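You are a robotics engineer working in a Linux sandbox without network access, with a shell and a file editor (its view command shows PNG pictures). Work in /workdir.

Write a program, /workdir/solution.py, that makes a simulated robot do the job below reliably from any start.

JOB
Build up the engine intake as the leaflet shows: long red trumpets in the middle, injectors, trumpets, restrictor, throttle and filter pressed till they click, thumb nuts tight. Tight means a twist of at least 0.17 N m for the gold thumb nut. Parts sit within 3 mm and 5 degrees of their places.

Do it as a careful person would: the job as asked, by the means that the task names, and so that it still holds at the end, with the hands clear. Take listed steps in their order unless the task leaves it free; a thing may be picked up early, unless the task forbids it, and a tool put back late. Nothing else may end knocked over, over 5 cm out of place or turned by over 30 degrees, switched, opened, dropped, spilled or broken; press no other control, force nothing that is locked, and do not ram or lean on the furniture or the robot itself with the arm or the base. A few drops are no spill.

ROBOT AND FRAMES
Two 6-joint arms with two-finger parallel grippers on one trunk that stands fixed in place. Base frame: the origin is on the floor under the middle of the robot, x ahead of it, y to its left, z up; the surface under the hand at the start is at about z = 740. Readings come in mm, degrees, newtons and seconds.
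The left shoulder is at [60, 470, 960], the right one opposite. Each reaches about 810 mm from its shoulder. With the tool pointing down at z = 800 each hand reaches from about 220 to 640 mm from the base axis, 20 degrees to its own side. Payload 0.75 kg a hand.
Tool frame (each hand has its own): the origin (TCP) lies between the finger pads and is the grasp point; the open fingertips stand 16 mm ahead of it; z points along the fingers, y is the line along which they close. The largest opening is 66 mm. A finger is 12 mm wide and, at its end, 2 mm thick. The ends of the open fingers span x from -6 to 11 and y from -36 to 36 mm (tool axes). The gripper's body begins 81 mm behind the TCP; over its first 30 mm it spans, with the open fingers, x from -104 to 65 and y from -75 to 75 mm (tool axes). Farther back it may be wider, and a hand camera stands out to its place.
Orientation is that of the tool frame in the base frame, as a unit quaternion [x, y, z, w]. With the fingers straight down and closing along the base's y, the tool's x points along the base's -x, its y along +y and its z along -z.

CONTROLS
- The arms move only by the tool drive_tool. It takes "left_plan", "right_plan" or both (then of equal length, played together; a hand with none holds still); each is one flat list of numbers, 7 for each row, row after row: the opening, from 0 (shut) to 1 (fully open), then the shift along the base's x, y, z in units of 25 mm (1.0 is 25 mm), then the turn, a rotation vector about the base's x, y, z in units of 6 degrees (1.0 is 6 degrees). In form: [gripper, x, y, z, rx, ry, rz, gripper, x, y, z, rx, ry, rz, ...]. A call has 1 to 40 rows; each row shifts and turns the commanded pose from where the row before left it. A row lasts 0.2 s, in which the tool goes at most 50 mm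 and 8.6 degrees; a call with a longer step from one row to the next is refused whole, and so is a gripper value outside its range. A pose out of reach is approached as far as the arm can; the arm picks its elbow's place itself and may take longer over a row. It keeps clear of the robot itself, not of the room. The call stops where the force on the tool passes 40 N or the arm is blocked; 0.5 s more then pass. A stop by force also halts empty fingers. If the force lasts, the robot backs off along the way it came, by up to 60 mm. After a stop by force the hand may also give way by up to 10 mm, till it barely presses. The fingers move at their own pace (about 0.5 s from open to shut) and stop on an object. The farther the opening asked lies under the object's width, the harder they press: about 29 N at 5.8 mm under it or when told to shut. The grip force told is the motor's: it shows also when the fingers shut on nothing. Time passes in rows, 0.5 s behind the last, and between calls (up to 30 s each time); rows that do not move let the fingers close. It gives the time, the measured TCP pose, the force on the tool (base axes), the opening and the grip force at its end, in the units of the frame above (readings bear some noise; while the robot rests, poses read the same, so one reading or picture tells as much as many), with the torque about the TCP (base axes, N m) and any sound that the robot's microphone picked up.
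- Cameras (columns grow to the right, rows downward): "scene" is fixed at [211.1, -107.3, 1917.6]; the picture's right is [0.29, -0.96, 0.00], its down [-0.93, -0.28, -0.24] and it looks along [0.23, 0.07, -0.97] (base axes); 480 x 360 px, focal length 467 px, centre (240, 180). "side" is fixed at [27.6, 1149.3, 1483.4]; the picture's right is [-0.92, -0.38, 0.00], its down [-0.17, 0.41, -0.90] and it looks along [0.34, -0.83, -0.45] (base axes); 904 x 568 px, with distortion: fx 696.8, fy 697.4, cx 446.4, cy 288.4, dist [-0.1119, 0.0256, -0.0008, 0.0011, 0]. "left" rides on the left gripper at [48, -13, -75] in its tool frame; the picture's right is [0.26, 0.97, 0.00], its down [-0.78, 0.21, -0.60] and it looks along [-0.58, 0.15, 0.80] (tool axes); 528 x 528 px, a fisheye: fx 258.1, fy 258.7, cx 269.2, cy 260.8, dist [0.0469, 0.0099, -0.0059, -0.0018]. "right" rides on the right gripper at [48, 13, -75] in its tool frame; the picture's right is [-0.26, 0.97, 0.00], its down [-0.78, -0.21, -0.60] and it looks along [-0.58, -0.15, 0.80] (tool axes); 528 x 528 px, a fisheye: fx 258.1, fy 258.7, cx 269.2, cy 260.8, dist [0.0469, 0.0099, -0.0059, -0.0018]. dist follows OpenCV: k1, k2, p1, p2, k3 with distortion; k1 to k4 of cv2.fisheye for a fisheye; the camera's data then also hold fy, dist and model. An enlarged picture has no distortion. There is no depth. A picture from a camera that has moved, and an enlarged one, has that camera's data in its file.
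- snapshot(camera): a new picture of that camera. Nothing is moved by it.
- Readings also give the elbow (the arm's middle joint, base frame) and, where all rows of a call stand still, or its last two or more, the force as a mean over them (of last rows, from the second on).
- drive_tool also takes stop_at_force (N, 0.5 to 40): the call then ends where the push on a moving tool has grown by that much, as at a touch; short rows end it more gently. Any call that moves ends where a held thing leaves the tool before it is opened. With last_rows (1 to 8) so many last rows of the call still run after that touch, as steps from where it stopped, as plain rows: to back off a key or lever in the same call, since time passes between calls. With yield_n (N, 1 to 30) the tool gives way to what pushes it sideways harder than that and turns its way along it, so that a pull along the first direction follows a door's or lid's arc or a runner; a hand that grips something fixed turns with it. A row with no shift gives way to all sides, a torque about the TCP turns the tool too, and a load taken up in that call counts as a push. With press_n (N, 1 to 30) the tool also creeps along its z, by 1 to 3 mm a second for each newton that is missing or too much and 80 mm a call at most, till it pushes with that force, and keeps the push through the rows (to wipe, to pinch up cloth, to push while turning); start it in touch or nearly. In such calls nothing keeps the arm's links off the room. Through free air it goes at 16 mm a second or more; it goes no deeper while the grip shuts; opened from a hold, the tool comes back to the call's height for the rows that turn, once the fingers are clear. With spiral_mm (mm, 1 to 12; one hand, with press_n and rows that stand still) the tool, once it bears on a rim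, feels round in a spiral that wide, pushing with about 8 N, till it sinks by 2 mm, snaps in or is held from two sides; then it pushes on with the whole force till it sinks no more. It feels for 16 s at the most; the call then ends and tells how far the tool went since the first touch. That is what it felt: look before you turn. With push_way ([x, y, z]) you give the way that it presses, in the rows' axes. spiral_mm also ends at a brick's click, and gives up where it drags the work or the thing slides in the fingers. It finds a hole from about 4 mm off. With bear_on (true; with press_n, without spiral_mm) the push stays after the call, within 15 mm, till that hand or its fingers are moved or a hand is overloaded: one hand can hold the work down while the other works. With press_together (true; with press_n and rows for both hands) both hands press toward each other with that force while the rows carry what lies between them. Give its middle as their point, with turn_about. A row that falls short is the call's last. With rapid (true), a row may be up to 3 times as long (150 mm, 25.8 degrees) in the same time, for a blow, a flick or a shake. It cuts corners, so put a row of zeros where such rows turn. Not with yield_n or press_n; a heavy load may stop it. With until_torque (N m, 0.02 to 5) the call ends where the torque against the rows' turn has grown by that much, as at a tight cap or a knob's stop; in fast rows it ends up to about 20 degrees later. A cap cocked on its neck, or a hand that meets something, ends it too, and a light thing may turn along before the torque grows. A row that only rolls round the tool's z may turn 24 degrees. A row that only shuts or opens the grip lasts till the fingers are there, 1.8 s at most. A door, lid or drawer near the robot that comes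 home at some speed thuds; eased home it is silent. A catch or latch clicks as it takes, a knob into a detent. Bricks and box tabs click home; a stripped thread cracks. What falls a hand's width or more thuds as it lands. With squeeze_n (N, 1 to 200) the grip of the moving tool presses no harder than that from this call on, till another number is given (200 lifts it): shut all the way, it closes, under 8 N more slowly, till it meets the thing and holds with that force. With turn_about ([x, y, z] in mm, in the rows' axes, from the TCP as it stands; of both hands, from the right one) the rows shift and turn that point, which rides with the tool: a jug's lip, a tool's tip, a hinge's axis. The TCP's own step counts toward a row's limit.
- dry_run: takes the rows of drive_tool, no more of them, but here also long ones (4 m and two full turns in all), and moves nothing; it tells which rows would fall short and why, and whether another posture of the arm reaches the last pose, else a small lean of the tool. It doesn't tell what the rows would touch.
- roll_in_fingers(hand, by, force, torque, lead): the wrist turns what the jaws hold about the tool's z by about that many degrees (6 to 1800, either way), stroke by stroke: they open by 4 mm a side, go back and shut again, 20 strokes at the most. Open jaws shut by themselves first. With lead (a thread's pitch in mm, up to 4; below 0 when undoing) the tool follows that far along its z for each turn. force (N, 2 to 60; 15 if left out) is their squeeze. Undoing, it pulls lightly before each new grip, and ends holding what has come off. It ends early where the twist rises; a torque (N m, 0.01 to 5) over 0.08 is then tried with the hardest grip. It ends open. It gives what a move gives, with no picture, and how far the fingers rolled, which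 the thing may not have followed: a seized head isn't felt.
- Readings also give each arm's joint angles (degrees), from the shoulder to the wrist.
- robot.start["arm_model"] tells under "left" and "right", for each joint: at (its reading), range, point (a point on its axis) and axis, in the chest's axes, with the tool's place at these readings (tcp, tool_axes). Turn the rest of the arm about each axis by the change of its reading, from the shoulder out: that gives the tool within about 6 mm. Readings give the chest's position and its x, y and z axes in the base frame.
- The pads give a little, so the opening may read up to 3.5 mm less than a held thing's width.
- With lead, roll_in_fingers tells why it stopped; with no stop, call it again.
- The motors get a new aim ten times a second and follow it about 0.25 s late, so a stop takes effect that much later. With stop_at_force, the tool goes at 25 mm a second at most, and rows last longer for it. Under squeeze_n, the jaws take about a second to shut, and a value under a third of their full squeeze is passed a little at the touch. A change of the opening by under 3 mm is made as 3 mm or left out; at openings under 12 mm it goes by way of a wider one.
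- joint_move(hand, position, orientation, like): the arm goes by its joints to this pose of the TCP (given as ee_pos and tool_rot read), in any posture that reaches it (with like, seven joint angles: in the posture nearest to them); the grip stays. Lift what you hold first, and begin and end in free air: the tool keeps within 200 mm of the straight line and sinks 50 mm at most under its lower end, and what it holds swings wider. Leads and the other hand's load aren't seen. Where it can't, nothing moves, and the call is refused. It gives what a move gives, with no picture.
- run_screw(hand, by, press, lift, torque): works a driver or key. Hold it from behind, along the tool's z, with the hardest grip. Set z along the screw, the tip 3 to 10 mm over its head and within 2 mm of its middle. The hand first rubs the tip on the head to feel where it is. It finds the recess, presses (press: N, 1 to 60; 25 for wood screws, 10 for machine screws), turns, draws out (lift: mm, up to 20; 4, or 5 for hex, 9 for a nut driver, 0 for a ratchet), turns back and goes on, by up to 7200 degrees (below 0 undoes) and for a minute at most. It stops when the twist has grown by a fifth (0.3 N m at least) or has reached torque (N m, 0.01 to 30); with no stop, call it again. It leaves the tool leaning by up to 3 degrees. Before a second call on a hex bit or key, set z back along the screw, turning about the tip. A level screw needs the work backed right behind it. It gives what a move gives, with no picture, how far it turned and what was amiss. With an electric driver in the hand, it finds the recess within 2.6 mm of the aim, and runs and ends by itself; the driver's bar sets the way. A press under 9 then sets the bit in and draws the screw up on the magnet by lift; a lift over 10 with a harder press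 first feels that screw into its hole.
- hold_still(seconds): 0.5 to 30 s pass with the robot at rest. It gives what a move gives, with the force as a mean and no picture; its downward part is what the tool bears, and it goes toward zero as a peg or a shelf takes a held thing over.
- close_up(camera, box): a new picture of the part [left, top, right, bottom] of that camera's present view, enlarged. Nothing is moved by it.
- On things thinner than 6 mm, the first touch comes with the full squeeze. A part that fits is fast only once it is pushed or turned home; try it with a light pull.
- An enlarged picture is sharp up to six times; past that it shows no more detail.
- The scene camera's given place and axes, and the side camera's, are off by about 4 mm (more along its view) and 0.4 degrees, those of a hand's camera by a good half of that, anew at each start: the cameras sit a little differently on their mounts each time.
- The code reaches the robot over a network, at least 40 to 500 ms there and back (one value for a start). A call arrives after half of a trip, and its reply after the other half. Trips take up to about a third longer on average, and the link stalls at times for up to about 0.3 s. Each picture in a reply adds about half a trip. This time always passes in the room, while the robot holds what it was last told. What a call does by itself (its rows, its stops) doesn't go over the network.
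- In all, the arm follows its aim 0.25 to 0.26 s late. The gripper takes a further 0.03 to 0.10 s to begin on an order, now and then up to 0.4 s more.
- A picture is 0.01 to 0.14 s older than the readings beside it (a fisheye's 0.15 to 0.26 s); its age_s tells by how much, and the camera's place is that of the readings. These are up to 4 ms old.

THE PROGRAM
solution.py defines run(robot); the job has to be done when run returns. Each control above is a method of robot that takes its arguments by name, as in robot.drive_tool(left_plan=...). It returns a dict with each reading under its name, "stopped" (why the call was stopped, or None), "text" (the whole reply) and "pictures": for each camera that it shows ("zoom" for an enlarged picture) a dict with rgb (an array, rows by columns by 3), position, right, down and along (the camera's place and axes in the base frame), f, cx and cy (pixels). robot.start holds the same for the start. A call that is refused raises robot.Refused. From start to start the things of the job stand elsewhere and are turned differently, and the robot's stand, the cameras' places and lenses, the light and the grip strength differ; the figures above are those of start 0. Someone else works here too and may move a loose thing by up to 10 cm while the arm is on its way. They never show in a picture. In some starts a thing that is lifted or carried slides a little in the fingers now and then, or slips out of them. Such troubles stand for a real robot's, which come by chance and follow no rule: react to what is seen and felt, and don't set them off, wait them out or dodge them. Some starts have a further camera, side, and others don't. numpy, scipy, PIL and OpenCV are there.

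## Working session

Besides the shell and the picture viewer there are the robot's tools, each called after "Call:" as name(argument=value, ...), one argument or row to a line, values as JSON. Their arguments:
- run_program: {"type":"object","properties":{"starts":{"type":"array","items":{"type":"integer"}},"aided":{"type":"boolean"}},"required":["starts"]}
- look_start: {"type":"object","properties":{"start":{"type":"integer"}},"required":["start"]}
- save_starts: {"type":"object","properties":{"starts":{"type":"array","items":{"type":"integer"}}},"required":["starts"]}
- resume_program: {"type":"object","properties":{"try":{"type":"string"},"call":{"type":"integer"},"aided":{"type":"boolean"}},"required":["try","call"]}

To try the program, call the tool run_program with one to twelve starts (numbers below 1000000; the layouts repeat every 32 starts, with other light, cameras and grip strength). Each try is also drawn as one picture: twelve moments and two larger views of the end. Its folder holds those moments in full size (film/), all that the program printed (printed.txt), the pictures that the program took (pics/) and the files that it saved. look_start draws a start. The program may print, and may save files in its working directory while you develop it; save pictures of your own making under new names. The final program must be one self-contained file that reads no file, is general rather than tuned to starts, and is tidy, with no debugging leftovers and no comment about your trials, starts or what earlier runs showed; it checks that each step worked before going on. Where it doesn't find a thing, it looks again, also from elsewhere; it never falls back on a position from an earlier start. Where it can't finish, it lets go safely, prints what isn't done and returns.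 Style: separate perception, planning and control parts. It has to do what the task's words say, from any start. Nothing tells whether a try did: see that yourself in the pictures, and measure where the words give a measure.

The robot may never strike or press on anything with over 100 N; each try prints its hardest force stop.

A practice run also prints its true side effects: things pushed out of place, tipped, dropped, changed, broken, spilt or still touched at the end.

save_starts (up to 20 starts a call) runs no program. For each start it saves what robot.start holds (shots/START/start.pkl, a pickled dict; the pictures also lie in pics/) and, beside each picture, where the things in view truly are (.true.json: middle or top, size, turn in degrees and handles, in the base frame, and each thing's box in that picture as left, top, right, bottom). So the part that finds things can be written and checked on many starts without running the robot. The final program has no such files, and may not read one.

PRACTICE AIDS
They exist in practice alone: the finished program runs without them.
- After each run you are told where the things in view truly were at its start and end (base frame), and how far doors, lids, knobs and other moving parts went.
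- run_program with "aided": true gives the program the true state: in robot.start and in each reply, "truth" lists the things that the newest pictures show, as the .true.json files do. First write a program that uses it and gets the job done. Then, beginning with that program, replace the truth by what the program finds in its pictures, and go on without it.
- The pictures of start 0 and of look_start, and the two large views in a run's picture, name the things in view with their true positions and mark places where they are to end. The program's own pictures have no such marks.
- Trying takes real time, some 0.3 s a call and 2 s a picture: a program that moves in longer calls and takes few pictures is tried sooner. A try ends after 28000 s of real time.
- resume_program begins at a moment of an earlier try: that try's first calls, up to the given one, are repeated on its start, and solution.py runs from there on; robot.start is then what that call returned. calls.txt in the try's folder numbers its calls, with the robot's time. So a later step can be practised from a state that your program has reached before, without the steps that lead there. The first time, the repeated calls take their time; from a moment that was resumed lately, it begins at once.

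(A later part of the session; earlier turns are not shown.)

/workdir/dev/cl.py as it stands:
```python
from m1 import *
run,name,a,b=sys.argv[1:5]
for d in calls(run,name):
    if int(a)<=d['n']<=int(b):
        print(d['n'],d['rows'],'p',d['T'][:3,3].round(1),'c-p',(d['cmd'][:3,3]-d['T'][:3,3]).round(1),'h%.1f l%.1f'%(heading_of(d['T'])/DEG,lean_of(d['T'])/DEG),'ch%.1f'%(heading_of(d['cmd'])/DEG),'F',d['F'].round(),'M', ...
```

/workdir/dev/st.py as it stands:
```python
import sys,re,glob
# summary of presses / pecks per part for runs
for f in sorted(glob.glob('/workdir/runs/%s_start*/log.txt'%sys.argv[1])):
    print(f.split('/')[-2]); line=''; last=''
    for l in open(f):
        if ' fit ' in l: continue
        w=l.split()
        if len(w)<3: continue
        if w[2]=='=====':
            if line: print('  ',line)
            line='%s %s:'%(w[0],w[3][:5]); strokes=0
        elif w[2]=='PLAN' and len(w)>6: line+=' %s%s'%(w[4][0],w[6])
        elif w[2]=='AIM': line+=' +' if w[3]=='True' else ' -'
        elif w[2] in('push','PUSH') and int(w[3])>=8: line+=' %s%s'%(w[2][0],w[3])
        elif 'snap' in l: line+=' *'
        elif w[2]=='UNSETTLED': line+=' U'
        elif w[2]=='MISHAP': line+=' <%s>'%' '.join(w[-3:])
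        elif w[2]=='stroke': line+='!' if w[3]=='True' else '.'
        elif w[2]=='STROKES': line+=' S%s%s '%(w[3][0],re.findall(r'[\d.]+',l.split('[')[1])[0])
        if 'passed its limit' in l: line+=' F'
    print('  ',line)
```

Call:
run_program(
  starts=[97,100,103,107,108,109,110,111],
  aided=true,
)

```text
start 97: the program ran to its end; ended at 3074 s after 1584 calls; force stops 0; side effects: none; picture: runs/035_start97/film.png
truly, at the start (base frame, mm): rail pillar middle [507.0, 198.0, 763.0], turned -86.0 degrees; rail pillar middle [564.0, 248.0, 763.0], turned -76.0 degrees; fuel rail middle [265.0, -92.0, 749.0], turned -93.0 degrees; plenum cover middle [439.0, 337.0, 778.0], turned -3.0 degrees; fuel injector middle [347.0, 135.0, 773.0], turned -91.0 degrees; fuel injector middle [346.0, 80.0, 773.0], turned -91.0 degrees; fuel injector middle [345.0, 25.0, 773.0], turned -91.0 degrees; fuel injector middle [344.0, -30.0, 773.0], turned -91.0 degrees; gold thumb nut middle [287.0, 219.0, 746.0], turned -118.0 degrees; gold thumb nut middle [338.0, 226.0, 746.0], turned -121.0 degrees; short intake trumpet middle [458.0, -193.0, 758.0], turned -89.0 degrees; long intake trumpet middle [340.0, -282.0, 765.0], turned -81.0 degrees; long intake trumpet middle [348.0, -141.0, 765.0], turned -92.0 degrees; short intake trumpet middle [380.0, -407.0, 758.0], turned -83.0 degrees; gold thumb nut middle [393.0, 225.0, 746.0], turned -79.0 degrees; gold thumb nut middle [512.0, 237.0, 746.0], turned -102.0 degrees
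truly, at the end (base frame, mm): rail pillar middle [427.0, 84.0, 777.0], turned -107.0 degrees; rail pillar middle [427.0, -55.0, 777.0], turned -137.0 degrees; fuel rail middle [427.0, 15.0, 809.0], turned -90.0 degrees; plenum cover middle [504.0, 15.0, 834.0], turned -90.0 degrees; fuel injector middle [423.0, -20.0, 782.0], turned -91.0 degrees; fuel injector middle [423.0, 120.0, 782.0], turned -91.0 degrees; fuel injector middle [423.0, 50.0, 782.0], turned -92.0 degrees; fuel injector middle [423.0, -90.0, 782.0], turned -91.0 degrees; gold thumb nut middle [505.0, 85.0, 864.0], turned -82.0 degrees; gold thumb nut middle [505.0, -55.0, 864.0], turned -112.0 degrees; short intake trumpet middle [505.0, 120.0, 806.0], turned 27.0 degrees; long intake trumpet middle [505.0, -20.0, 813.0], turned -119.0 degrees; long intake trumpet middle [505.0, 50.0, 813.0], turned -100.0 degrees; short intake trumpet middle [505.0, -90.0, 806.0], turned 2.0 degrees; gold thumb nut middle [427.0, 85.0, 824.0], turned -132.0 degrees; gold thumb nut middle [427.0, -55.0, 824.0], turned 167.0 degrees
0 MISHAP the jig wasn't found
done 10 clock 3073.8
real 2496s

start 100: the program ran to its end; ended at 3029 s after 1759 calls; force stops 0; side effects: none; picture: runs/035_start100/film.png
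truly, at the start (base frame, mm): rail pillar middle [567.0, 174.0, 763.0], turned -68.0 degrees; rail pillar middle [621.0, 75.0, 763.0], turned -106.0 degrees; fuel rail middle [288.0, -112.0, 749.0], turned -88.0 degrees; plenum cover middle [585.0, 292.0, 778.0], turned 6.0 degrees; fuel injector middle [382.0, 77.0, 773.0], turned -93.0 degrees; fuel injector middle [379.0, 22.0, 773.0], turned -93.0 degrees; fuel injector middle [376.0, -33.0, 773.0], turned -93.0 degrees; fuel injector middle [374.0, -88.0, 773.0], turned -93.0 degrees; gold thumb nut middle [466.0, 144.0, 746.0], turned -68.0 degrees; gold thumb nut middle [294.0, 124.0, 746.0], turned -67.0 degrees; short intake trumpet middle [393.0, -238.0, 758.0], turned -95.0 degrees; long intake trumpet middle [329.0, -358.0, 765.0], turned -90.0 degrees; long intake trumpet middle [492.0, -224.0, 765.0], turned -88.0 degrees; short intake trumpet middle [464.0, -424.0, 758.0], turned -101.0 degrees; gold thumb nut middle [398.0, 176.0, 746.0], turned -81.0 degrees; gold thumb nut middle [523.0, 198.0, 746.0], turned -81.0 degrees
truly, at the end (base frame, mm): rail pillar middle [477.0, -106.0, 777.0], turned -147.0 degrees; rail pillar middle [477.0, 34.0, 777.0], turned -174.0 degrees; fuel rail middle [478.0, -35.0, 809.0], turned -90.0 degrees; plenum cover middle [555.0, -35.0, 834.0], turned -90.0 degrees; fuel injector middle [473.0, 70.0, 782.0], turned -91.0 degrees; fuel injector middle [473.0, 0.0, 782.0], turned -90.0 degrees; fuel injector middle [473.0, -70.0, 782.0], turned -88.0 degrees; fuel injector middle [473.0, -140.0, 782.0], turned -90.0 degrees; gold thumb nut middle [477.0, 35.0, 824.0], turned -73.0 degrees; gold thumb nut middle [477.0, -105.0, 824.0], turned -86.0 degrees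; short intake trumpet middle [555.0, 70.0, 806.0], turned -33.0 degrees; long intake trumpet middle [555.0, -70.0, 813.0], turned -2.0 degrees; long intake trumpet middle [555.0, 0.0, 813.0], turned -120.0 degrees; short intake trumpet middle [555.0, -140.0, 806.0], turned -19.0 degrees; gold thumb nut middle [555.0, 35.0, 864.0], turned -54.0 degrees; gold thumb nut middle [555.0, -105.0, 864.0], turned -140.0 degrees
0 MISHAP the jig wasn't found
240 MISHAP the fuel rail is not where it was
done 10 clock 3028.6
real 2589s

start 103: the program ran to its end; ended at 3519 s after 1740 calls; force stops 0; side effects: none; picture: runs/035_start103/film.png
truly, at the start (base frame, mm): rail pillar middle [657.0, 226.0, 763.0], turned -102.0 degrees; rail pillar middle [537.0, 227.0, 763.0], turned -107.0 degrees; fuel rail middle [314.0, 75.0, 749.0], turned -100.0 degrees; plenum cover middle [542.0, 426.0, 778.0], turned 0.0 degrees; fuel injector middle [392.0, 212.0, 773.0], turned -89.0 degrees; fuel injector middle [392.0, 157.0, 773.0], turned -89.0 degrees; fuel injector middle [393.0, 102.0, 773.0], turned -89.0 degrees; fuel injector middle [393.0, 47.0, 773.0], turned -89.0 degrees; gold thumb nut middle [335.0, 277.0, 746.0], turned -122.0 degrees; gold thumb nut middle [405.0, 345.0, 746.0], turned -122.0 degrees; short intake trumpet middle [418.0, -122.0, 758.0], turned -82.0 degrees; long intake trumpet middle [430.0, -289.0, 765.0], turned -69.0 degrees; long intake trumpet middle [497.0, -152.0, 765.0], turned -98.0 degrees; short intake trumpet middle [538.0, -341.0, 758.0], turned -69.0 degrees; gold thumb nut middle [489.0, 247.0, 746.0], turned -105.0 degrees; gold thumb nut middle [401.0, 288.0, 746.0], turned -127.0 degrees
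truly, at the end (base frame, mm): rail pillar middle [477.0, -6.0, 777.0], turned -137.0 degrees; rail pillar middle [477.0, 134.0, 777.0], turned -82.0 degrees; fuel rail middle [477.0, 64.0, 809.0], turned -90.0 degrees; plenum cover middle [555.0, 64.0, 834.0], turned -91.0 degrees; fuel injector middle [473.0, 100.0, 782.0], turned -91.0 degrees; fuel injector middle [473.0, 30.0, 782.0], turned -89.0 degrees; fuel injector middle [473.0, 170.0, 782.0], turned -90.0 degrees; fuel injector middle [473.0, -40.0, 782.0], turned -91.0 degrees; gold thumb nut middle [555.0, 135.0, 864.0], turned 146.0 degrees; gold thumb nut middle [555.0, -5.0, 864.0], turned -146.0 degrees; short intake trumpet middle [555.0, 170.0, 806.0], turned -87.0 degrees; long intake trumpet middle [555.0, 30.0, 813.0], turned -8.0 degrees; long intake trumpet middle [555.0, 100.0, 813.0], turned -74.0 degrees; short intake trumpet middle [555.0, -40.0, 806.0], turned -92.0 degrees; gold thumb nut middle [477.0, -5.0, 824.0], turned -92.0 degrees; gold thumb nut middle [477.0, 135.0, 824.0], turned 128.0 degrees
0 MISHAP the jig wasn't found
done 10 clock 3518.6
real 2846s

start 107: the program ran to its end; ended at 2575 s after 1507 calls; force stops 0; side effects: none; picture: runs/035_start107/film.png
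truly, at the start (base frame, mm): rail pillar middle [605.0, 210.0, 763.0], turned -87.0 degrees; rail pillar middle [526.0, 261.0, 763.0], turned -79.0 degrees; fuel rail middle [264.0, -100.0, 749.0], turned -92.0 degrees; plenum cover middle [574.0, 360.0, 778.0], turned -14.0 degrees; fuel injector middle [338.0, 146.0, 773.0], turned -88.0 degrees; fuel injector middle [340.0, 91.0, 773.0], turned -88.0 degrees; fuel injector middle [343.0, 36.0, 773.0], turned -88.0 degrees; fuel injector middle [345.0, -19.0, 773.0], turned -88.0 degrees; gold thumb nut middle [369.0, 318.0, 746.0], turned -64.0 degrees; gold thumb nut middle [353.0, 225.0, 746.0], turned -103.0 degrees; short intake trumpet middle [339.0, -122.0, 758.0], turned -78.0 degrees; long intake trumpet middle [326.0, -293.0, 765.0], turned -111.0 degrees; long intake trumpet middle [446.0, -203.0, 765.0], turned -107.0 degrees; short intake trumpet middle [429.0, -420.0, 758.0], turned -63.0 degrees; gold thumb nut middle [281.0, 145.0, 746.0], turned -65.0 degrees; gold thumb nut middle [501.0, 204.0, 746.0], turned -61.0 degrees
truly, at the end (base frame, mm): rail pillar middle [427.0, -56.0, 777.0], turned -95.0 degrees; rail pillar middle [427.0, 84.0, 777.0], turned -127.0 degrees; fuel rail middle [428.0, 15.0, 809.0], turned -90.0 degrees; plenum cover middle [504.0, 15.0, 834.0], turned -90.0 degrees; fuel injector middle [423.0, -20.0, 782.0], turned -91.0 degrees; fuel injector middle [423.0, 120.0, 782.0], turned -90.0 degrees; fuel injector middle [423.0, 50.0, 782.0], turned -91.0 degrees; fuel injector middle [423.0, -90.0, 782.0], turned -90.0 degrees; gold thumb nut middle [505.0, 85.0, 864.0], turned -46.0 degrees; gold thumb nut middle [505.0, -55.0, 864.0], turned -98.0 degrees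; short intake trumpet middle [505.0, 120.0, 806.0], turned -75.0 degrees; long intake trumpet middle [505.0, -20.0, 813.0], turned -43.0 degrees; long intake trumpet middle [505.0, 50.0, 813.0], turned -39.0 degrees; short intake trumpet middle [505.0, -90.0, 806.0], turned 20.0 degrees; gold thumb nut middle [427.0, 85.0, 824.0], turned -28.0 degrees; gold thumb nut middle [427.0, -55.0, 824.0], turned -65.0 degrees
0 MISHAP the jig wasn't found
done 10 clock 2574.9
real 2173s

start 108: the program ran to its end; ended at 5167 s after 3111 calls; force stops 34, the hardest at 43 N; side effects: none; picture: runs/035_start108/film.png
truly, at the start (base frame, mm): rail pillar middle [580.0, 180.0, 763.0], turned -110.0 degrees; rail pillar middle [668.0, 251.0, 763.0], turned -113.0 degrees; fuel rail middle [362.0, -73.0, 749.0], turned -87.0 degrees; plenum cover middle [595.0, 347.0, 778.0], turned 9.0 degrees; fuel injector middle [427.0, 98.0, 773.0], turned -82.0 degrees; fuel injector middle [435.0, 44.0, 773.0], turned -82.0 degrees; fuel injector middle [442.0, -11.0, 773.0], turned -82.0 degrees; fuel injector middle [450.0, -65.0, 773.0], turned -82.0 degrees; gold thumb nut middle [354.0, 162.0, 746.0], turned -123.0 degrees; gold thumb nut middle [476.0, 197.0, 746.0], turned -100.0 degrees; short intake trumpet middle [482.0, -206.0, 758.0], turned -88.0 degrees; long intake trumpet middle [379.0, -272.0, 765.0], turned -123.0 degrees; long intake trumpet middle [560.0, -209.0, 765.0], turned -109.0 degrees; short intake trumpet middle [461.0, -401.0, 758.0], turned -96.0 degrees; gold thumb nut middle [413.0, 178.0, 746.0], turned -55.0 degrees; gold thumb nut middle [525.0, 187.0, 746.0], turned -127.0 degrees
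truly, at the end (base frame, mm): rail pillar middle [527.0, 85.0, 777.0], turned -93.0 degrees; rail pillar middle [527.0, -56.0, 777.0], turned 177.0 degrees; fuel rail middle [527.0, 15.0, 809.0], turned -90.0 degrees; plenum cover middle [604.0, 15.0, 834.0], turned -90.0 degrees; fuel injector middle [523.0, 120.0, 782.0], turned -90.0 degrees; fuel injector middle [523.0, 50.0, 782.0], turned -90.0 degrees; fuel injector middle [523.0, -90.0, 782.0], turned -89.0 degrees; fuel injector middle [523.0, -20.0, 782.0], turned -90.0 degrees; gold thumb nut middle [527.0, -55.0, 824.0], turned -93.0 degrees; gold thumb nut middle [605.0, -55.0, 864.0], turned 172.0 degrees; short intake trumpet middle [605.0, 120.0, 806.0], turned -41.0 degrees; long intake trumpet middle [605.0, -20.0, 813.0], turned -143.0 degrees; long intake trumpet middle [605.0, 50.0, 813.0], turned -31.0 degrees; short intake trumpet middle [605.0, -90.0, 806.0], turned -41.0 degrees; gold thumb nut middle [605.0, 85.0, 864.0], turned -45.0 degrees; gold thumb nut middle [527.0, 85.0, 824.0], turned -146.0 degrees
0 MISHAP the jig wasn't found
1988 MISHAP the restrictor has left the fingers
2182 MISHAP the restrictor didn't click
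2362 MISHAP the restrictor didn't click
2545 MISHAP the restrictor didn't click
2741 MISHAP the restrictor didn't click
2922 MISHAP the restrictor didn't click
3110 MISHAP the restrictor didn't click
TROUBLE the restrictor didn't click
done 7 clock 5167.3
real 4250s

start 109: the program ran to its end; ended at 2847 s after 1769 calls; force stops 0; side effects: none; picture: runs/035_start109/film.png
truly, at the start (base frame, mm): rail pillar middle [622.0, 209.0, 763.0], turned -71.0 degrees; rail pillar middle [531.0, 241.0, 763.0], turned -109.0 degrees; fuel rail middle [291.0, 75.0, 749.0], turned -88.0 degrees; plenum cover middle [510.0, 424.0, 778.0], turned 20.0 degrees; fuel injector middle [364.0, 117.0, 773.0], turned -83.0 degrees; fuel injector middle [370.0, 63.0, 773.0], turned -83.0 degrees; fuel injector middle [377.0, 8.0, 773.0], turned -83.0 degrees; fuel injector middle [383.0, -46.0, 773.0], turned -83.0 degrees; gold thumb nut middle [314.0, 251.0, 746.0], turned -92.0 degrees; gold thumb nut middle [355.0, 300.0, 746.0], turned -85.0 degrees; short intake trumpet middle [399.0, -152.0, 758.0], turned -124.0 degrees; long intake trumpet middle [394.0, -261.0, 765.0], turned -87.0 degrees; long intake trumpet middle [506.0, -120.0, 765.0], turned -102.0 degrees; short intake trumpet middle [409.0, -361.0, 758.0], turned -103.0 degrees; gold thumb nut middle [412.0, 184.0, 746.0], turned -97.0 degrees; gold thumb nut middle [627.0, 264.0, 746.0], turned -80.0 degrees
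truly, at the end (base frame, mm): rail pillar middle [477.0, 135.0, 777.0], turned -163.0 degrees; rail pillar middle [477.0, -6.0, 777.0], turned -122.0 degrees; fuel rail middle [478.0, 65.0, 809.0], turned -90.0 degrees; plenum cover middle [554.0, 66.0, 834.0], turned -90.0 degrees; fuel injector middle [473.0, 170.0, 782.0], turned -90.0 degrees; fuel injector middle [473.0, 100.0, 782.0], turned -91.0 degrees; fuel injector middle [473.0, 30.0, 782.0], turned -90.0 degrees; fuel injector middle [473.0, -40.0, 782.0], turned -90.0 degrees; gold thumb nut middle [555.0, 135.0, 864.0], turned -46.0 degrees; gold thumb nut middle [555.0, -5.0, 864.0], turned 178.0 degrees; short intake trumpet middle [555.0, 170.0, 806.0], turned -117.0 degrees; long intake trumpet middle [555.0, 30.0, 813.0], turned -115.0 degrees; long intake trumpet middle [555.0, 100.0, 813.0], turned -58.0 degrees; short intake trumpet middle [555.0, -40.0, 806.0], turned -35.0 degrees; gold thumb nut middle [477.0, 135.0, 824.0], turned -96.0 degrees; gold thumb nut middle [477.0, -5.0, 824.0], turned -157.0 degrees
0 MISHAP the jig wasn't found
done 10 clock 2847.0
real 2426s

start 110: the program ran to its end; ended at 3689 s after 1898 calls; force stops 0; side effects: none; picture: runs/035_start110/film.png
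truly, at the start (base frame, mm): rail pillar middle [555.0, 252.0, 763.0], turned -60.0 degrees; rail pillar middle [608.0, 233.0, 763.0], turned -64.0 degrees; fuel rail middle [311.0, 110.0, 749.0], turned -101.0 degrees; plenum cover middle [601.0, 408.0, 778.0], turned -19.0 degrees; fuel injector middle [411.0, 143.0, 773.0], turned -92.0 degrees; fuel injector middle [409.0, 88.0, 773.0], turned -92.0 degrees; fuel injector middle [407.0, 33.0, 773.0], turned -92.0 degrees; fuel injector middle [405.0, -22.0, 773.0], turned -92.0 degrees; gold thumb nut middle [473.0, 229.0, 746.0], turned -101.0 degrees; gold thumb nut middle [379.0, 273.0, 746.0], turned -77.0 degrees; short intake trumpet middle [394.0, -134.0, 758.0], turned -117.0 degrees; long intake trumpet middle [345.0, -265.0, 765.0], turned -94.0 degrees; long intake trumpet middle [498.0, -155.0, 765.0], turned -112.0 degrees; short intake trumpet middle [481.0, -357.0, 758.0], turned -97.0 degrees; gold thumb nut middle [415.0, 211.0, 746.0], turned -107.0 degrees; gold thumb nut middle [635.0, 287.0, 746.0], turned -118.0 degrees
truly, at the end (base frame, mm): rail pillar middle [477.0, -5.0, 777.0], turned -69.0 degrees; rail pillar middle [477.0, 135.0, 777.0], turned -48.0 degrees; fuel rail middle [478.0, 65.0, 809.0], turned -90.0 degrees; plenum cover middle [555.0, 65.0, 834.0], turned -89.0 degrees; fuel injector middle [473.0, 170.0, 782.0], turned -89.0 degrees; fuel injector middle [473.0, 100.0, 782.0], turned -90.0 degrees; fuel injector middle [473.0, 30.0, 782.0], turned -90.0 degrees; fuel injector middle [473.0, -40.0, 782.0], turned -90.0 degrees; gold thumb nut middle [555.0, 135.0, 864.0], turned -94.0 degrees; gold thumb nut middle [555.0, -5.0, 864.0], turned -71.0 degrees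; short intake trumpet middle [555.0, 170.0, 806.0], turned -127.0 degrees; long intake trumpet middle [555.0, 30.0, 813.0], turned -32.0 degrees; long intake trumpet middle [555.0, 100.0, 813.0], turned -83.0 degrees; short intake trumpet middle [555.0, -40.0, 806.0], turned -30.0 degrees; gold thumb nut middle [477.0, 135.0, 824.0], turned -135.0 degrees; gold thumb nut middle [477.0, -5.0, 824.0], turned -158.0 degrees
0 MISHAP the jig wasn't found
done 10 clock 3688.4
real 3019s

start 111: the program ran to its end; ended at 2786 s after 1782 calls; force stops 0; side effects: none; picture: runs/035_start111/film.png
truly, at the start (base frame, mm): rail pillar middle [486.0, 151.0, 763.0], turned -91.0 degrees; rail pillar middle [605.0, 175.0, 763.0], turned -72.0 degrees; fuel rail middle [299.0, -53.0, 749.0], turned -83.0 degrees; plenum cover middle [593.0, 287.0, 778.0], turned -11.0 degrees; fuel injector middle [368.0, 100.0, 773.0], turned -89.0 degrees; fuel injector middle [368.0, 45.0, 773.0], turned -89.0 degrees; fuel injector middle [369.0, -10.0, 773.0], turned -89.0 degrees; fuel injector middle [369.0, -65.0, 773.0], turned -89.0 degrees; gold thumb nut middle [288.0, 128.0, 746.0], turned -108.0 degrees; gold thumb nut middle [376.0, 210.0, 746.0], turned -95.0 degrees; short intake trumpet middle [400.0, -183.0, 758.0], turned -115.0 degrees; long intake trumpet middle [311.0, -342.0, 765.0], turned -128.0 degrees; long intake trumpet middle [529.0, -217.0, 765.0], turned -101.0 degrees; short intake trumpet middle [436.0, -425.0, 758.0], turned -99.0 degrees; gold thumb nut middle [555.0, 190.0, 746.0], turned -91.0 degrees; gold thumb nut middle [421.0, 179.0, 746.0], turned -79.0 degrees
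truly, at the end (base frame, mm): rail pillar middle [477.0, -106.0, 777.0], turned -102.0 degrees; rail pillar middle [477.0, 35.0, 777.0], turned -111.0 degrees; fuel rail middle [477.0, -35.0, 809.0], turned -90.0 degrees; plenum cover middle [554.0, -35.0, 834.0], turned -90.0 degrees; fuel injector middle [473.0, 70.0, 782.0], turned -90.0 degrees; fuel injector middle [473.0, 0.0, 782.0], turned -92.0 degrees; fuel injector middle [473.0, -70.0, 782.0], turned -91.0 degrees; fuel injector middle [473.0, -140.0, 782.0], turned -89.0 degrees; gold thumb nut middle [477.0, -105.0, 824.0], turned -125.0 degrees; gold thumb nut middle [555.0, 35.0, 864.0], turned -166.0 degrees; short intake trumpet middle [555.0, 70.0, 806.0], turned -65.0 degrees; long intake trumpet middle [555.0, -70.0, 813.0], turned -171.0 degrees; long intake trumpet middle [555.0, 0.0, 813.0], turned -131.0 degrees; short intake trumpet middle [555.0, -140.0, 806.0], turned -110.0 degrees; gold thumb nut middle [477.0, 35.0, 824.0], turned -144.0 degrees; gold thumb nut middle [555.0, -105.0, 864.0], turned -169.0 degrees
0 MISHAP the jig wasn't found
done 10 clock 2785.8
real 2403s
```

```bash
cd /workdir; python dev/st.py 035 2>&1 | cut -c1-260 | head -90; cat dev/lg.sh
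```

```text
035_start100
    <jig wasn't found>
   41 injec: r45 + p8 p14 * p20
   69 injec: l40 + p8 * p14
   92 injec: r40 + p8 p14 * p20
   120 injec: r45 + p8 p14 * p20
   146 pilla: l50 +
   176 pilla: l25 + l20 - +
   237 fuel: r20 <where it was>
   250 fuel: r30 - +
   285 thumb: r25 + Sr5. ................!!!!
   517 thumb: l20 + Sl30. ...................!!!!
   784 short: r45 + P8 * P14
   818 long: r35 + P8 P14 * P20
   859 long: r25 U + P8 * P14
   899 short: r20 + P8 * P14
   935 plenu: l55 U +
   965 thumb: l15 + r20 + Sr40. ...................!!!!!
   1257 thumb: l30 + Sl45. ................................!!!
   1622 restr: r35 + p8 p14 * p20
   1654 throt: r40 + r40 + P8 * P14
   1718 air: r45 + P8 * P14
035_start103
    <jig wasn't found>
   40 injec: r45 + p8 * p14
   63 injec: l45 + p8 * p14
   92 injec: l45 + * p8
   116 injec: l45 + p8 * p14
   139 pilla: l30 +
   168 pilla: l20 +
   195 fuel: l20 U +
   225 thumb: l25 + Sl35. .......................!!!
   513 thumb: l20 + Sl0. ................!!!
   742 short: l40 + P8 P14 * P20
   782 long: r15 + l25 U + P8 * P14
   844 long: r45 - + P8 * P14
   891 short: r30 U - - + P8 * P14
   953 plenu: l35 U +
   985 thumb: l40 + Sr50. .............................!!!!!
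   1328 thumb: l20 + Sl30. ...................!!!!
   1599 restr: r55 U + p8 * p14
   1632 throt: r55 + P8 * P14
   1679 air: r15 + l40 U + P8 * P14
035_start107
    <jig wasn't found>
   41 injec: r45 + * p8
   66 injec: l45 + p8 * p14
   92 injec: l45 + p8 * p14
   114 injec: r45 + p8 * p14
   139 pilla: l30 +
   163 pilla: l15 +
   188 fuel: l25 +
   213 thumb: l30 + Sr5. ................!!!
   441 thumb: l20 + Sl0. ................!!!!
   680 short: l30 + P8 * P14
   715 long: r40 U + P8 * P14
   755 long: r25 + P8 * P14
   789 short: r20 + P8 * P14
   829 plenu: l35 U +
   862 thumb: l40 + Sr35. ...................!!!
   1122 thumb: l20 U + Sl25. ...................!!!
   1387 restr: r35 + p8 p14 * p20
   1413 throt: r40 - + P8 * P14
   1463 air: r45 U + P8 P14 * P20
035_start108
    <jig wasn't found>
   41 injec: r45 + p8 * p14
   67 injec: l45 + p8 * p14
   93 injec: r50 U + p8 * p14
   125 injec: l45 + p8 p14 * p20
   157 pilla: l40 U +
   187 pilla: l30 +
   216 fuel: l35 U +
   248 thumb: l40 + + Sr35. ........................!!!
   539 thumb: l20 - + Sl25. ...................!!!!!!
   838 short: r15 + l25 + U P8 * P14
   902 long: r20 U + l40 + P8 * P14
   961 long: r45 + P8 P14 * P20
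   999 short: r35 + P8 * P14
   1037 plenu: l55 U +
   1069 thumb: l15 + r40 + Sr50. ................................................!!!!
   1607 thumb: l35 + Sl45. ...............................!!!!
   1967 restr: r55 + p8 p14 * <left the fingers>
   2001 restr: U P8 P14 P20 P25 P8 P14 P20 P25 P8 P14 P20 P25 P8 P14 P20 P25 P29 F P32 P8 P14 P20 P25 P29 P32 P8 P14 P20 P25 P29 F P32 U P8 P14 P20 P25 F P29 F P32 P8 F P14 P20 P25 P29 P32 P8 P14 P20 P25 P29 F P32 P8 P14 P20 P25 F P29 P32 <restrictor didn't cl
   2192 restr: P8 P14 P20 P25 P8 P14 P20 P25 P8 P14 P20 P25 P8 P14 P20 P25 P29 F P32 P8 P14 P20 P25 F P29 P32 P8 P14 P20 F P25 P29 P32 P8 P14 P20 P25 P29 F P32 P8 P14 P20 P25 P29 P32 P8 P14 P20 P25 P29 F P32 P8 P14 P20 P25 P29 P32 <restrictor didn't click>
   2372 restr: P8 P14 P20 P25 P8 P14 P20 P25 P8 P14 P20 P25 P8 P14 P20 P25 P29 F P32 P8 P14 P20 P25 F P29 F P32 P8 P14 P20 P25 P29 P32 P8 P14 P20 P25 P29 F P32 P8 P14 P20 P25 P29 F P32 P8 P14 P20 P25 P29 F P32 P8 P14 P20 P25 P29 P32 <restrictor didn't click>
   2555 restr: P8 P14 P20 P25 P8 P14 P20 P25 P8 P14 P20 P25 P8 P14 P20 P25 F P29 F P32 P8 P14 P20 P25 P29 F P32 P8 P14 P20 P25 P29 P32 P8 P14 P20 P25 P29 F P32 P8 P14 P20 P25 F P29 P32 U P8 P14 P20 P25 F P29 F P32 P8 P14 P20 P25 P29 F P32 <restrictor didn't cl
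   2751 restr: P8 P14 P20 P25 P8 P14 P20 P25 P8 P14 P20 P25 P8 P14 P20 P25 P29 P32 P8 P14 P20 P25 P29 F P32 P8 P14 P20 P25 P29 F P32 P8 P14 P20 P25 P29 P32 U P8 P14 P20 P25 F P29 P32 P8 P14 P20 P25 P29 P32 P8 P14 P20 P25 P29 P32 <restrictor didn't click>
   2932 restr: P8 P14 P20 P25 P8 P14 P20 F P25 P8 P14 P20 P25 P8 P14 P20 P25 F P29 P32 P8 P14 P20 P25 P29 P32 P8 P14 P20 P25 P29 F P32 P8 P14 P20 P25 P29 P32 P8 P14 P20 P25 F P29 F P32 P8 P14 P20 P25 P29 P32 P8 P14 P20 P25 P29 P32 <restrictor didn't click>
035_start109
#!/bin/bash
# lg.sh run start a b [pattern]
grep -v ' fit ' /workdir/runs/$1_start$2/log.txt | awk -v a=$3 -v b=$4 '$1>=a && $1<=b' | grep -E "${5:-.}" | sed -E 's/^ *([0-9]+) +[0-9.]+ /\1 /; s/ +/ /g; s/\[ /[/g; s/\.0([],  ])/\1/g; s/ \(the readings are from after the stop\)//; s/the force on the tool passed its limit at/FORCE/' | cut -c1-150
```

```bash
cd /workdir && grep -n "===== restrictor" runs/035_start108/log.txt | head -3; awk '$1>=1940 && $1<=2060' runs/035_start108/log.txt | grep -v "  fit " | cut -c1-220 | head -90
```

```text
814:1967 3164.1 ===== restrictor [  0.   0. 123.]
836:2001 3214.4 ===== restrictor [  0.   0. 123.]
964:2192 3563.2 ===== restrictor [  0.   0. 123.]
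1945 3132.1 stroke True [0.25 1.8 z-1.5 o20.4] [-0.07 1.9 z-1.9 o21.8] [0.47 1.4 z-2.0 o20.4]
1946 3132.1 SEEN thumb nut 0.66 [ 0.1  0.4  0.4  0.2 -0.   0. ] y78.2 T [605.0, 85.0] z[858.0, 871.0] yaw -45.0 tilt 0
1955 3147.0 stroke True [0.24 1.6 z0.1 o20.4] [-0.08 1.7 z-0.8 o21.8] [0.34 1.8 z-1.7 o20.4]
1956 3147.0 SEEN thumb nut 0.65 [ 0.1  0.5  0.3  0.2 -0.1  0. ] y77.3 T [605.0, 85.0] z[858.0, 871.0] yaw -46.0 tilt 0
1964 3160.6 stroke True [0.23 1.4 z-0.1 o20.3] [0.03 1.6 z-0.8 o21.8] [0.38 1.8 z-1.3 o20.4]
1965 3160.6 SEEN thumb nut 0.66 [ 0.   0.4 -0.1  0.2 -0.1  0. ] y76.6 T [605.0, 85.0] z[858.0, 871.0] yaw -46.0 tilt 0
1967 3164.1 CHECKPOINT nuts_on_the_cover
1967 3164.1 ===== restrictor [  0.   0. 123.]
1967 3164.1 PLAN 6.9 right lean 55 pick 50 place 40 l55 r-0 h55 final [ 646. -181.] [597.  11. 863.]
1975 3181.7 load [-1.   0.8 -0.7] tilt 0.4 open 43.0
1977 3185.8 load [-1.   0.8 -0.8] tilt 0.3 open 43.0
1979 3185.8 SEEN plenum cover 0.63 [-0.   0.8  0.6  0.   0.   0. ] y0.3 T [604.0, 15.0] z[796.0, 872.0] yaw -90.0 tilt 0
1979 3185.8 goal [ 0.   0.8  0.6  0.  -0.   0. ]
1981 3190.5 hover off [-0.2  0.6 14.4  0.2 -0.9 -0. ] F [11. 10. -5.] open 43.0
1982 3192.3 AIM True off [-1.4 -0.5  4.3  1.1 -0.6 -0. ] F [-5. -4.  1.] open 43.0
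1983 3193.8 low True off [ 0.4  1.4  2.5  0.1 -1.5 -0. ] F [1. 1. 4.] open 43.0
1984 3195.6 push 5 off [ 0.5  1.   2.3 -0.  -1.3 -0. ] F [-6. -6.  8.] open 43.0
1985 3195.6 load [-1.   0.9 -0.9] tilt 0.9 open 43.0
1986 3198.4 push 8 off [-0.3  0.2  2.2  0.5 -0.4 -0. ] F [10.  9. 13.] open 43.0
1987 3200.5 push 14 off [-1.5 -1.1  1.   0.8 -0.1 -0. ] F [ 2.  1. 18.] open 42.8
1988 3202.3   !  {}  ['heard: snap']
1988 3202.3 MISHAP the restrictor has left the fingers
2001 3214.4 SURVEY {'fuel ': 0, 'rack': 1, 'plenu': 0, 'injec': 0, 'short': 0, 'long ': 0, 'restr': 0, 'thumb': 0, 'air f': 1, 'throt': 1, 'pilla': 0} [('restrictor', array([597.,  11., 894.]), array([0., 0., 1.]))]
2001 3214.4 ===== restrictor [  0.   0. 123.]
2003 3223.7 SEEN restrictor 0.79 [-1.1  0.2  1.5  0.1 -0.1  0. ] y0.3
2003 3223.7 PRESSPLAN left -50 50
2006 3237.2 SEEN restrictor 0.83 [0.1 1.1 1.2 0.2 0.1 0. ] y0.3
2014 3248.6 UNSETTLED [-38.  44.  58. -19.  28.  31.]
2015 3249.4 hover l pinch [ -0.5   1.6 197.6] h -50 l 51 F [ 7. -6. -4.] Mz 0.01 open 37.4
2017 3253.1 PUSH 8 l pinch [ -3.1   0.3 187.7] h -51 l 50 F [ 2. -1. 12.] Mz 0.01 open 37.4
2018 3255.0 PUSH 14 l pinch [ -3.2   0.2 186.8] h -52 l 50 F [ 7. -5. 18.] Mz -0.17 open 37.5
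2019 3256.8 PUSH 20 l pinch [ -3.3   0.1 186.3] h -52 l 50 F [-0.  1. 24.] Mz 0.0 open 37.7
2020 3258.6 PUSH 25 l pinch [ -3.8   0.  186.3] h -52 l 50 F [10. -7. 28.] Mz -0.19 open 37.8
2024 3263.2 SEEN restrictor 0.84 [-0.4  1.7  1.1  0.2 -0.1  0. ] y0.3
2024 3263.2 PRESSPLAN left -30 50
2026 3265.6 SEEN restrictor 0.85 [-0.7  1.7  0.8  0.3 -0.1  0. ] y0.3
2029 3270.2 hover l pinch [ -1.3   2.1 195.3] h -30 l 51 F [ 1. -1.  4.] Mz 0.07 open 37.4
2031 3273.7 PUSH 8 l pinch [ -0.4   3.6 190.6] h -29 l 50 F [ 8. -9. 14.] Mz 0.13 open 37.4
2032 3275.6 PUSH 14 l pinch [ -1.9   3.1 190.4] h -29 l 50 F [-1.  2. 18.] Mz -0.12 open 37.4
2033 3277.4 PUSH 20 l pinch [ -1.7   3.3 190.1] h -29 l 50 F [ 3. -4. 27.] Mz 0.09 open 37.4
2034 3279.3 PUSH 25 l pinch [ -1.2   6.1 186.6] h -28 l 49 F [ 1. -0. 30.] Mz -0.22 open 37.4
2038 3283.8 SEEN restrictor 0.86 [-0.1  1.7  1.7  0.3 -0.1  0. ] y0.3
2038 3283.8 PRESSPLAN right 40 55
2041 3296.9 SEEN restrictor 0.81 [ 0.4  1.   2.8 -0.4 -0.1 -0. ] y0.3
2046 3304.3 hover r pinch [ -0.1  -0.2 197.2] h 40 l 55 F [ 4.  2. -5.] Mz -0.04 open 37.7
2048 3307.8 PUSH 8 r pinch [ -0.2  -0.1 193.3] h 40 l 55 F [-4. -2. 11.] Mz 0.01 open 37.7
2049 3309.6 PUSH 14 r pinch [ -0.5  -0.5 193.3] h 40 l 55 F [-5. -4. 19.] Mz 0.01 open 37.7
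2050 3311.4 PUSH 20 r pinch [  0.1  -1.3 193.1] h 40 l 55 F [ 6.  7. 26.] Mz 0.01 open 37.7
2051 3313.3 PUSH 25 r pinch [ -3.7   1.  189.3] h 42 l 54 F [ 2.  2. 29.] Mz -0.04 open 37.7
2055 3317.8 SEEN restrictor 0.80 [-1.1  0.2  1.4  0.  -0.1  0. ] y0.3
2055 3317.8 PRESSPLAN left -20 55
2058 3331.1 SEEN restrictor 0.86 [-0.9  1.4  1.2  0.4 -0.1  0. ] y0.3
```

```bash
cd /workdir/dev && python cl.py 035_start108 right 1984 1993 2>&1 | cut -c1-250; cd ..; python dev/st.py 035 2>&1 | cut -c1-200 | sed -n '/035_start109/,$p' | grep -v -E "injec|short|long"
```

```text
1984 6 p [549.8 471.7 -43.4] c-p [ -4.    1.5 -10.3] h38.7 l52.3 ch37.5 F [-6. -6.  8.] M [ 0.2  -0.27 -0.01] 43.0 
1986 6 p [549.6 471.9 -43.6] c-p [ -5.5  -0.4 -19.6] h39.2 l52.5 ch37.4 F [10.  9. 13.] M [-0.22  0.04  0.  ] 43.0 
1987 6 p [548.7 470.8 -44.7] c-p [ -8.3  -2.4 -36.9] h38.9 l52.1 ch37.3 F [ 2.  1. 18.] M [ 0.25 -0.31 -0.01] 42.8 
1988 6 p [542.5 466.6 -74.4] c-p [ -6.1  -1.6 -25.4] h39.2 l48.5 ch37.3 F [-8. -5. 15.] M [ 0.21 -0.49  0.17] 31.9 
1989 6 p [542.2 466.7 -74.5] c-p [ 0.8  5.  19.6] h39.5 l48.6 ch38.1 F [ 2.  4. -0.] M [ 0.06 -0.31  0.06] 31.6 
1990 1 p [543.1 463.9 -75.9] c-p [-0.1  7.8 21. ] h39.1 l48.2 ch38.1 F [-2. -2. -2.] M [ 0.03 -0.12 -0.01] 55.7 
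1991 6 p [542.7 462.9 -36.1] c-p [ 0.5  6.3 33.9] h38.9 l48.1 ch38.2 F [ 2.  3. -7.] M [ 0.18 -0.1  -0.03] 55.7 
1992 33 p [ 182.6 -195.   129.5] c-p [-5.4  6.7 -0.2] h-46.4 l7.2 ch-46.4 F [ 5. -5.  3.] M [-0.22 -0.09 -0.03] 55.7 
035_start109
    <jig wasn't found>
   142 pilla: l30 +
   168 pilla: l25 +
   199 fuel: l15 +
   225 thumb: l25 - - + Sl35. .......................!!!
   510 thumb: l15 + Sl0. ................!!!!
   940 plenu: l35 +
   968 thumb: l40 - + Sl50. ...............................!!!!.....!
   1385 thumb: l20 + Sl30. ...................!!!!
   1636 restr: r55 + p8 p14 * p20
   1668 throt: r55 + P8 * P14
   1714 air: r15 + l40 + P8 * P14
035_start110
    <jig wasn't found>
   145 pilla: l30 +
   169 pilla: l25 +
   197 fuel: l20 +
   225 thumb: l25 U + Sr35. ........................!.!!!
   525 thumb: l10 + Sl0. ................!!!!
   955 plenu: l35 +
   981 thumb: l40 + Sl50. ...............................!...!.!!
   1370 thumb: l25 + Sl30. ...................!!!!
   1640 restr: r55 + p8 p14 * p20
   1668 throt: r20 + l35 - + l35 U + l40 + l40 - - + P8 * P14
   1830 air: r15 + l40 U + U P8 * P14
035_start111
    <jig wasn't found>
   145 pilla: l50 +
   173 pilla: l25 +
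   201 fuel: r25 U +
   230 thumb: r30 + Sr5. ...............!!!
   452 thumb: l20 U - - + Sl30. ...................!!!
   909 plenu: l55 U +
   940 thumb: l10 + r25 - + Sr45. ...................!!!
   1223 thumb: l35 + Sl45. .............................!!!!
   1567 restr: r35 + p8 * p14
   1595 throt: r25 + r40 r40 r40 r40 + - U + r45 r45 + r45 r45 + P8 P14 * P20
   1743 air: r45 + P8 * P14
035_start97
    <jig wasn't found>
   141 pilla: l30 +
   168 pilla: l15 +
   198 fuel: r10 + r15 - U +
   258 thumb: l25 + Sr0. ................!!!
   500 thumb: l10 + Sl0. ................!!!
   931 plenu: l35 +
   959 thumb: l40 + Sr35. ...................!!!!
   1228 thumb: l20 + Sl35. ................!!!
   1452 restr: r35 + p8 * p14
   1482 throt: r40 + l35 + P8 * P14
   1546 air: r40 + P8 * P14
```

```bash
cd /workdir && grep -E "fit throttle|PLAN|load|SEEN|AIM|down|PUSH|snap|MISHAP|=====" runs/035_start111/log.txt | awk '$1>=1595 && $1<=1743' | sed -E 's/^ *([0-9]+) +[0-9.]+ /\1 /; s/ +/ /g' | cut -c1-150
```

```text
1595 ===== throttle [ 0. 0. 173.]
1595 PLAN 10.8 right lean 25 pick -12 place 90 l25 r0 h39 relay [ 630. -337.] [ 350. -180. 740.]
1597 fit throttle sup 0.70 n 510 [-0.27 -1.12 0.28 0.27 0.1 1.13] 0.8s
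1603 fit throttle sup 0.65 n 526 [ 2.37 0.67 0.92 -1.45 0.41 7.92] 0.9s
1603 load [-1.1 0.8 0.2] tilt 1.6 open 35.5
1605 fit throttle sup 0.59 n 532 [ 0.04 -0.02 -0.06 -0.04 -0.06 0.43] 0.9s
1605 load [-1.1 0.7 0.2] tilt 0.5 open 35.5
1611 AIM True
1612 down [3.4 3.4 0.3]
1615 PLAN 3.8 right lean 40 pick -40 place 50 l40 r-0 h39 final [ 353. -177.] [549. -28. 913.]
1617 fit throttle sup 0.62 n 403 [ 1.53 -0.32 -0.01 -0.14 -0.09 0.65] 0.7s
1617 PLAN 2.8 right lean 40 pick -15 place 50 l40 r-0 h39 final [ 355. -177.] [549. -28. 913.]
1619 fit throttle sup 0.62 n 408 [-0.43 0.07 0.08 -0.08 0.03 2.61] 0.7s
1619 PLAN 2.3 right lean 40 pick 1 place 40 l40 r-0 h39 final [ 355. -177.] [549. -28. 913.]
1621 fit throttle sup 0.61 n 418 [ 0.31 0.33 0.02 -0.03 0.05 0.46] 0.7s
1621 PLAN 2.5 right lean 40 pick 7 place 30 l40 r-0 h39 final [ 355. -177.] [549. -28. 913.]
1623 fit throttle sup 0.69 n 422 [-0.05 -0.05 0.32 -0.1 0.01 4.68] 0.8s
1628 fit throttle sup 0.57 n 466 [0.69 0.24 0.21 0.18 0.02 0.72] 1.0s
1628 load [-0.3 0.6 -0.3] tilt 0.3 open 34.7
1630 fit throttle sup 0.65 n 496 [ 0.07 0.01 -0.04 0.05 -0.08 -0.62] 1.0s
1630 load [-0.3 0.6 -0.2] tilt 0.2 open 34.7
1632 SEEN restrictor 0.81 [-0.8 -0. 1. 0.2 -0. -0. ] y-0.4
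1638 AIM True off [ 2.2 0.5 6.5 -0.2 0. -0. ] F [-4. -6. 6.] open 34.3
1641 fit throttle sup 0.66 n 473 [ 0.46 0.01 -0.01 -0.06 5.18 1.1 ] 0.9s
1641 load [-0.6 0.7 0.1] tilt 4.4 open 34.3
1645 fit throttle sup 0.68 n 477 [-0.15 -0. 0.03 0.11 -0.45 -0.27] 0.9s
1645 load [-0.6 0.6 -0. ] tilt 0.2 open 34.3
1647 SEEN restrictor 0.83 [-0.8 -0.1 0.9 0.3 -0. -0. ] y-0.4
1653 AIM False off [-1.7 -0.7 9. 0.3 -0.8 0.2] F [-4. -3. 4.] open 34.3
1657 fit throttle sup 0.66 n 473 [ 0.13 -0.01 -0.02 -0.07 0.95 0.21] 0.9s
1657 load [-0.6 0.6 0.1] tilt 0.9 open 34.3
1659 SEEN restrictor 0.82 [-0.8 -0. 1.1 0.2 -0. -0. ] y-0.4
1669 AIM True off [-0.9 -0.9 1.7 0.5 0.2 -0.4] F [-1. -1. 2.] open 34.3
1672 fit throttle sup 0.68 n 473 [ 0. 0.03 -0.01 -0.04 -0.35 -0.14] 0.9s
1672 load [-0.6 0.7 0.1] tilt 0.3 open 34.3
1676 fit throttle sup 0.73 n 493 [ 0.45 -0.4 -0.76 0.25 -0.06 -0. ] 0.8s
1676 SEEN throttle 0.73 [-0.3 -0.5 1.8 -0.2 -0.2 -0. ] y-0.4
1676 PRESSPLAN right 40 40
1678 fit throttle sup 0.61 n 519 [-0.66 0.63 0.07 0.4 -0.15 1.62] 0.8s
1678 SEEN throttle 0.61 [-0.9 0.2 1.9 -0.1 -0.4 16.6] y16.2
1678 PLAN 4.1 right lean 45 pick 66 place 50 l45 r-0 h39 final [548. -28.] [549. -28. 913.]
1680 fit throttle sup 0.59 n 381 [-0.01 -0.73 -0.1 0.05 -0.07 4.51] 0.7s
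1680 PLAN 3.2 right lean 45 pick 65 place 20 l45 r-0 h39 final [548. -29.] [549. -28. 913.]
1682 fit throttle sup 0.68 n 398 [-0.03 0.16 -0.29 -0.07 0.19 -2.79] 0.6s
1687 fit throttle sup 0.59 n 488 [ 0.6 1.11 0.51 -0.9 -2.85 -2.9 ] 1.0s
1687 load [-0.1 0.7 0. ] tilt 2.9 open 35.1
1689 fit throttle sup 0.67 n 490 [ 0. -0.01 -0.06 -0.03 -0.01 -0.41] 1.0s
1689 load [-0.1 0.7 0.1] tilt 0.5 open 35.1
1691 SEEN restrictor 0.83 [-0.8 -0.2 1. 0.2 -0. -0. ] y-0.4
1695 AIM True off [-0.6 -0.6 3. 0.2 0.5 0. ] F [-10. -11. -2.] open 35.1
1698 fit throttle sup 0.61 n 491 [-0.03 -0.01 0.04 0.15 0.28 0.14] 1.0s
1698 load [-0.1 0.7 0. ] tilt 0.3 open 35.1
1702 fit throttle sup 0.72 n 489 [ 0.34 -0.04 -0.32 0.49 -0.47 0.12] 0.7s
1702 SEEN throttle 0.72 [-0. -0.3 2.2 -0.6 -0.3 0.1] y-0.3
1702 PRESSPLAN right 20 45
1704 fit throttle sup 0.73 n 506 [-0.6 -0.77 -0.78 -0.13 -0.2 -3.92] 0.8s
1704 SEEN throttle 0.73 [-0.6 -1.2 1.4 -0.2 0.1 -3.8] y-4.2
1704 PLAN 5.6 right lean 45 pick 46 place 50 l45 r-0 h39 final [548. -29.] [549. -28. 913.]
1706 fit throttle sup 0.61 n 378 [-0.33 0.57 0.39 0.09 -0.15 -0.19] 0.7s
1706 PLAN 5.8 right lean 45 pick 50 place 30 l45 r-0 h39 final [548. -29.] [549. -28. 913.]
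1708 fit throttle sup 0.72 n 402 [-0.03 -0.13 0.04 -0.08 0.03 8.14] 0.7s
1713 fit throttle sup 0.58 n 478 [ 0.33 -0.2 -0.12 -0.44 0.11 5.2 ] 0.9s
1713 load [-0.3 0.7 0.9] tilt 1.2 open 35.1
1715 fit throttle sup 0.71 n 449 [-0.01 -0.01 -0.05 -0.01 0.04 1.28] 1.0s
1715 load [-0.3 0.7 0.9] tilt 0.2 open 35.1
1717 SEEN restrictor 0.83 [-0.3 0.3 1.1 0.2 -0.1 -0. ] y-0.4
1723 AIM True off [-0.7 -1.3 1.7 0.4 0.3 -0.1] F [3. 2. 4.] open 35.1
1726 fit throttle sup 0.71 n 451 [ 0.1 -0.01 0.17 0.31 0.05 0.23] 0.9s
1726 load [-0.5 0.7 0.9] tilt 0.2 open 35.1
1730 fit throttle sup 0.75 n 465 [ 0.47 0.01 -0.59 0.16 -0.08 0.97] 0.8s
1730 SEEN throttle 0.75 [ 0.4 0. 2. -0.1 -0.1 1. ] y0.6
1730 PRESSPLAN right 11 50
1732 fit throttle sup 0.68 n 462 [-0.61 -0.68 -0.39 0.04 -0.05 -0.22] 0.8s
1732 SEEN throttle 0.68 [-0.2 -0.6 1.6 -0. -0. 0.8] y0.3
1736 PUSH 8 r pinch [ 0.6 -1.5 213.1] h 10 l 51 F [-3. -5. 12.] Mz 0.18 open 38.2
1737 PUSH 14 r pinch [ 0.2 -1.9 212.9] h 10 l 50 F [ 1. 2. 18.] Mz 0.19 open 38.2
1738 ! {} ['heard: snap']
1738 PUSH 20 r pinch [ -0.5 -2.1 212.1] h 10 l 50 F [ 2. 2. 25.] Mz 0.03 open 38.2
1742 fit throttle sup 0.71 n 423 [-0.28 0.43 -1.16 0.03 -0.09 -0.15] 0.7s
1742 SEEN throttle 0.71 [-0.4 -0.2 0.5 -0.1 -0. 0.6] y0.2
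1743 ===== air filter [ 0. 0. 202.8]
1743 PLAN 2.8 right lean 45 pick 50 place 40 l45 r0 h60 final [ 507. -331.] [549. -28. 943.]
```

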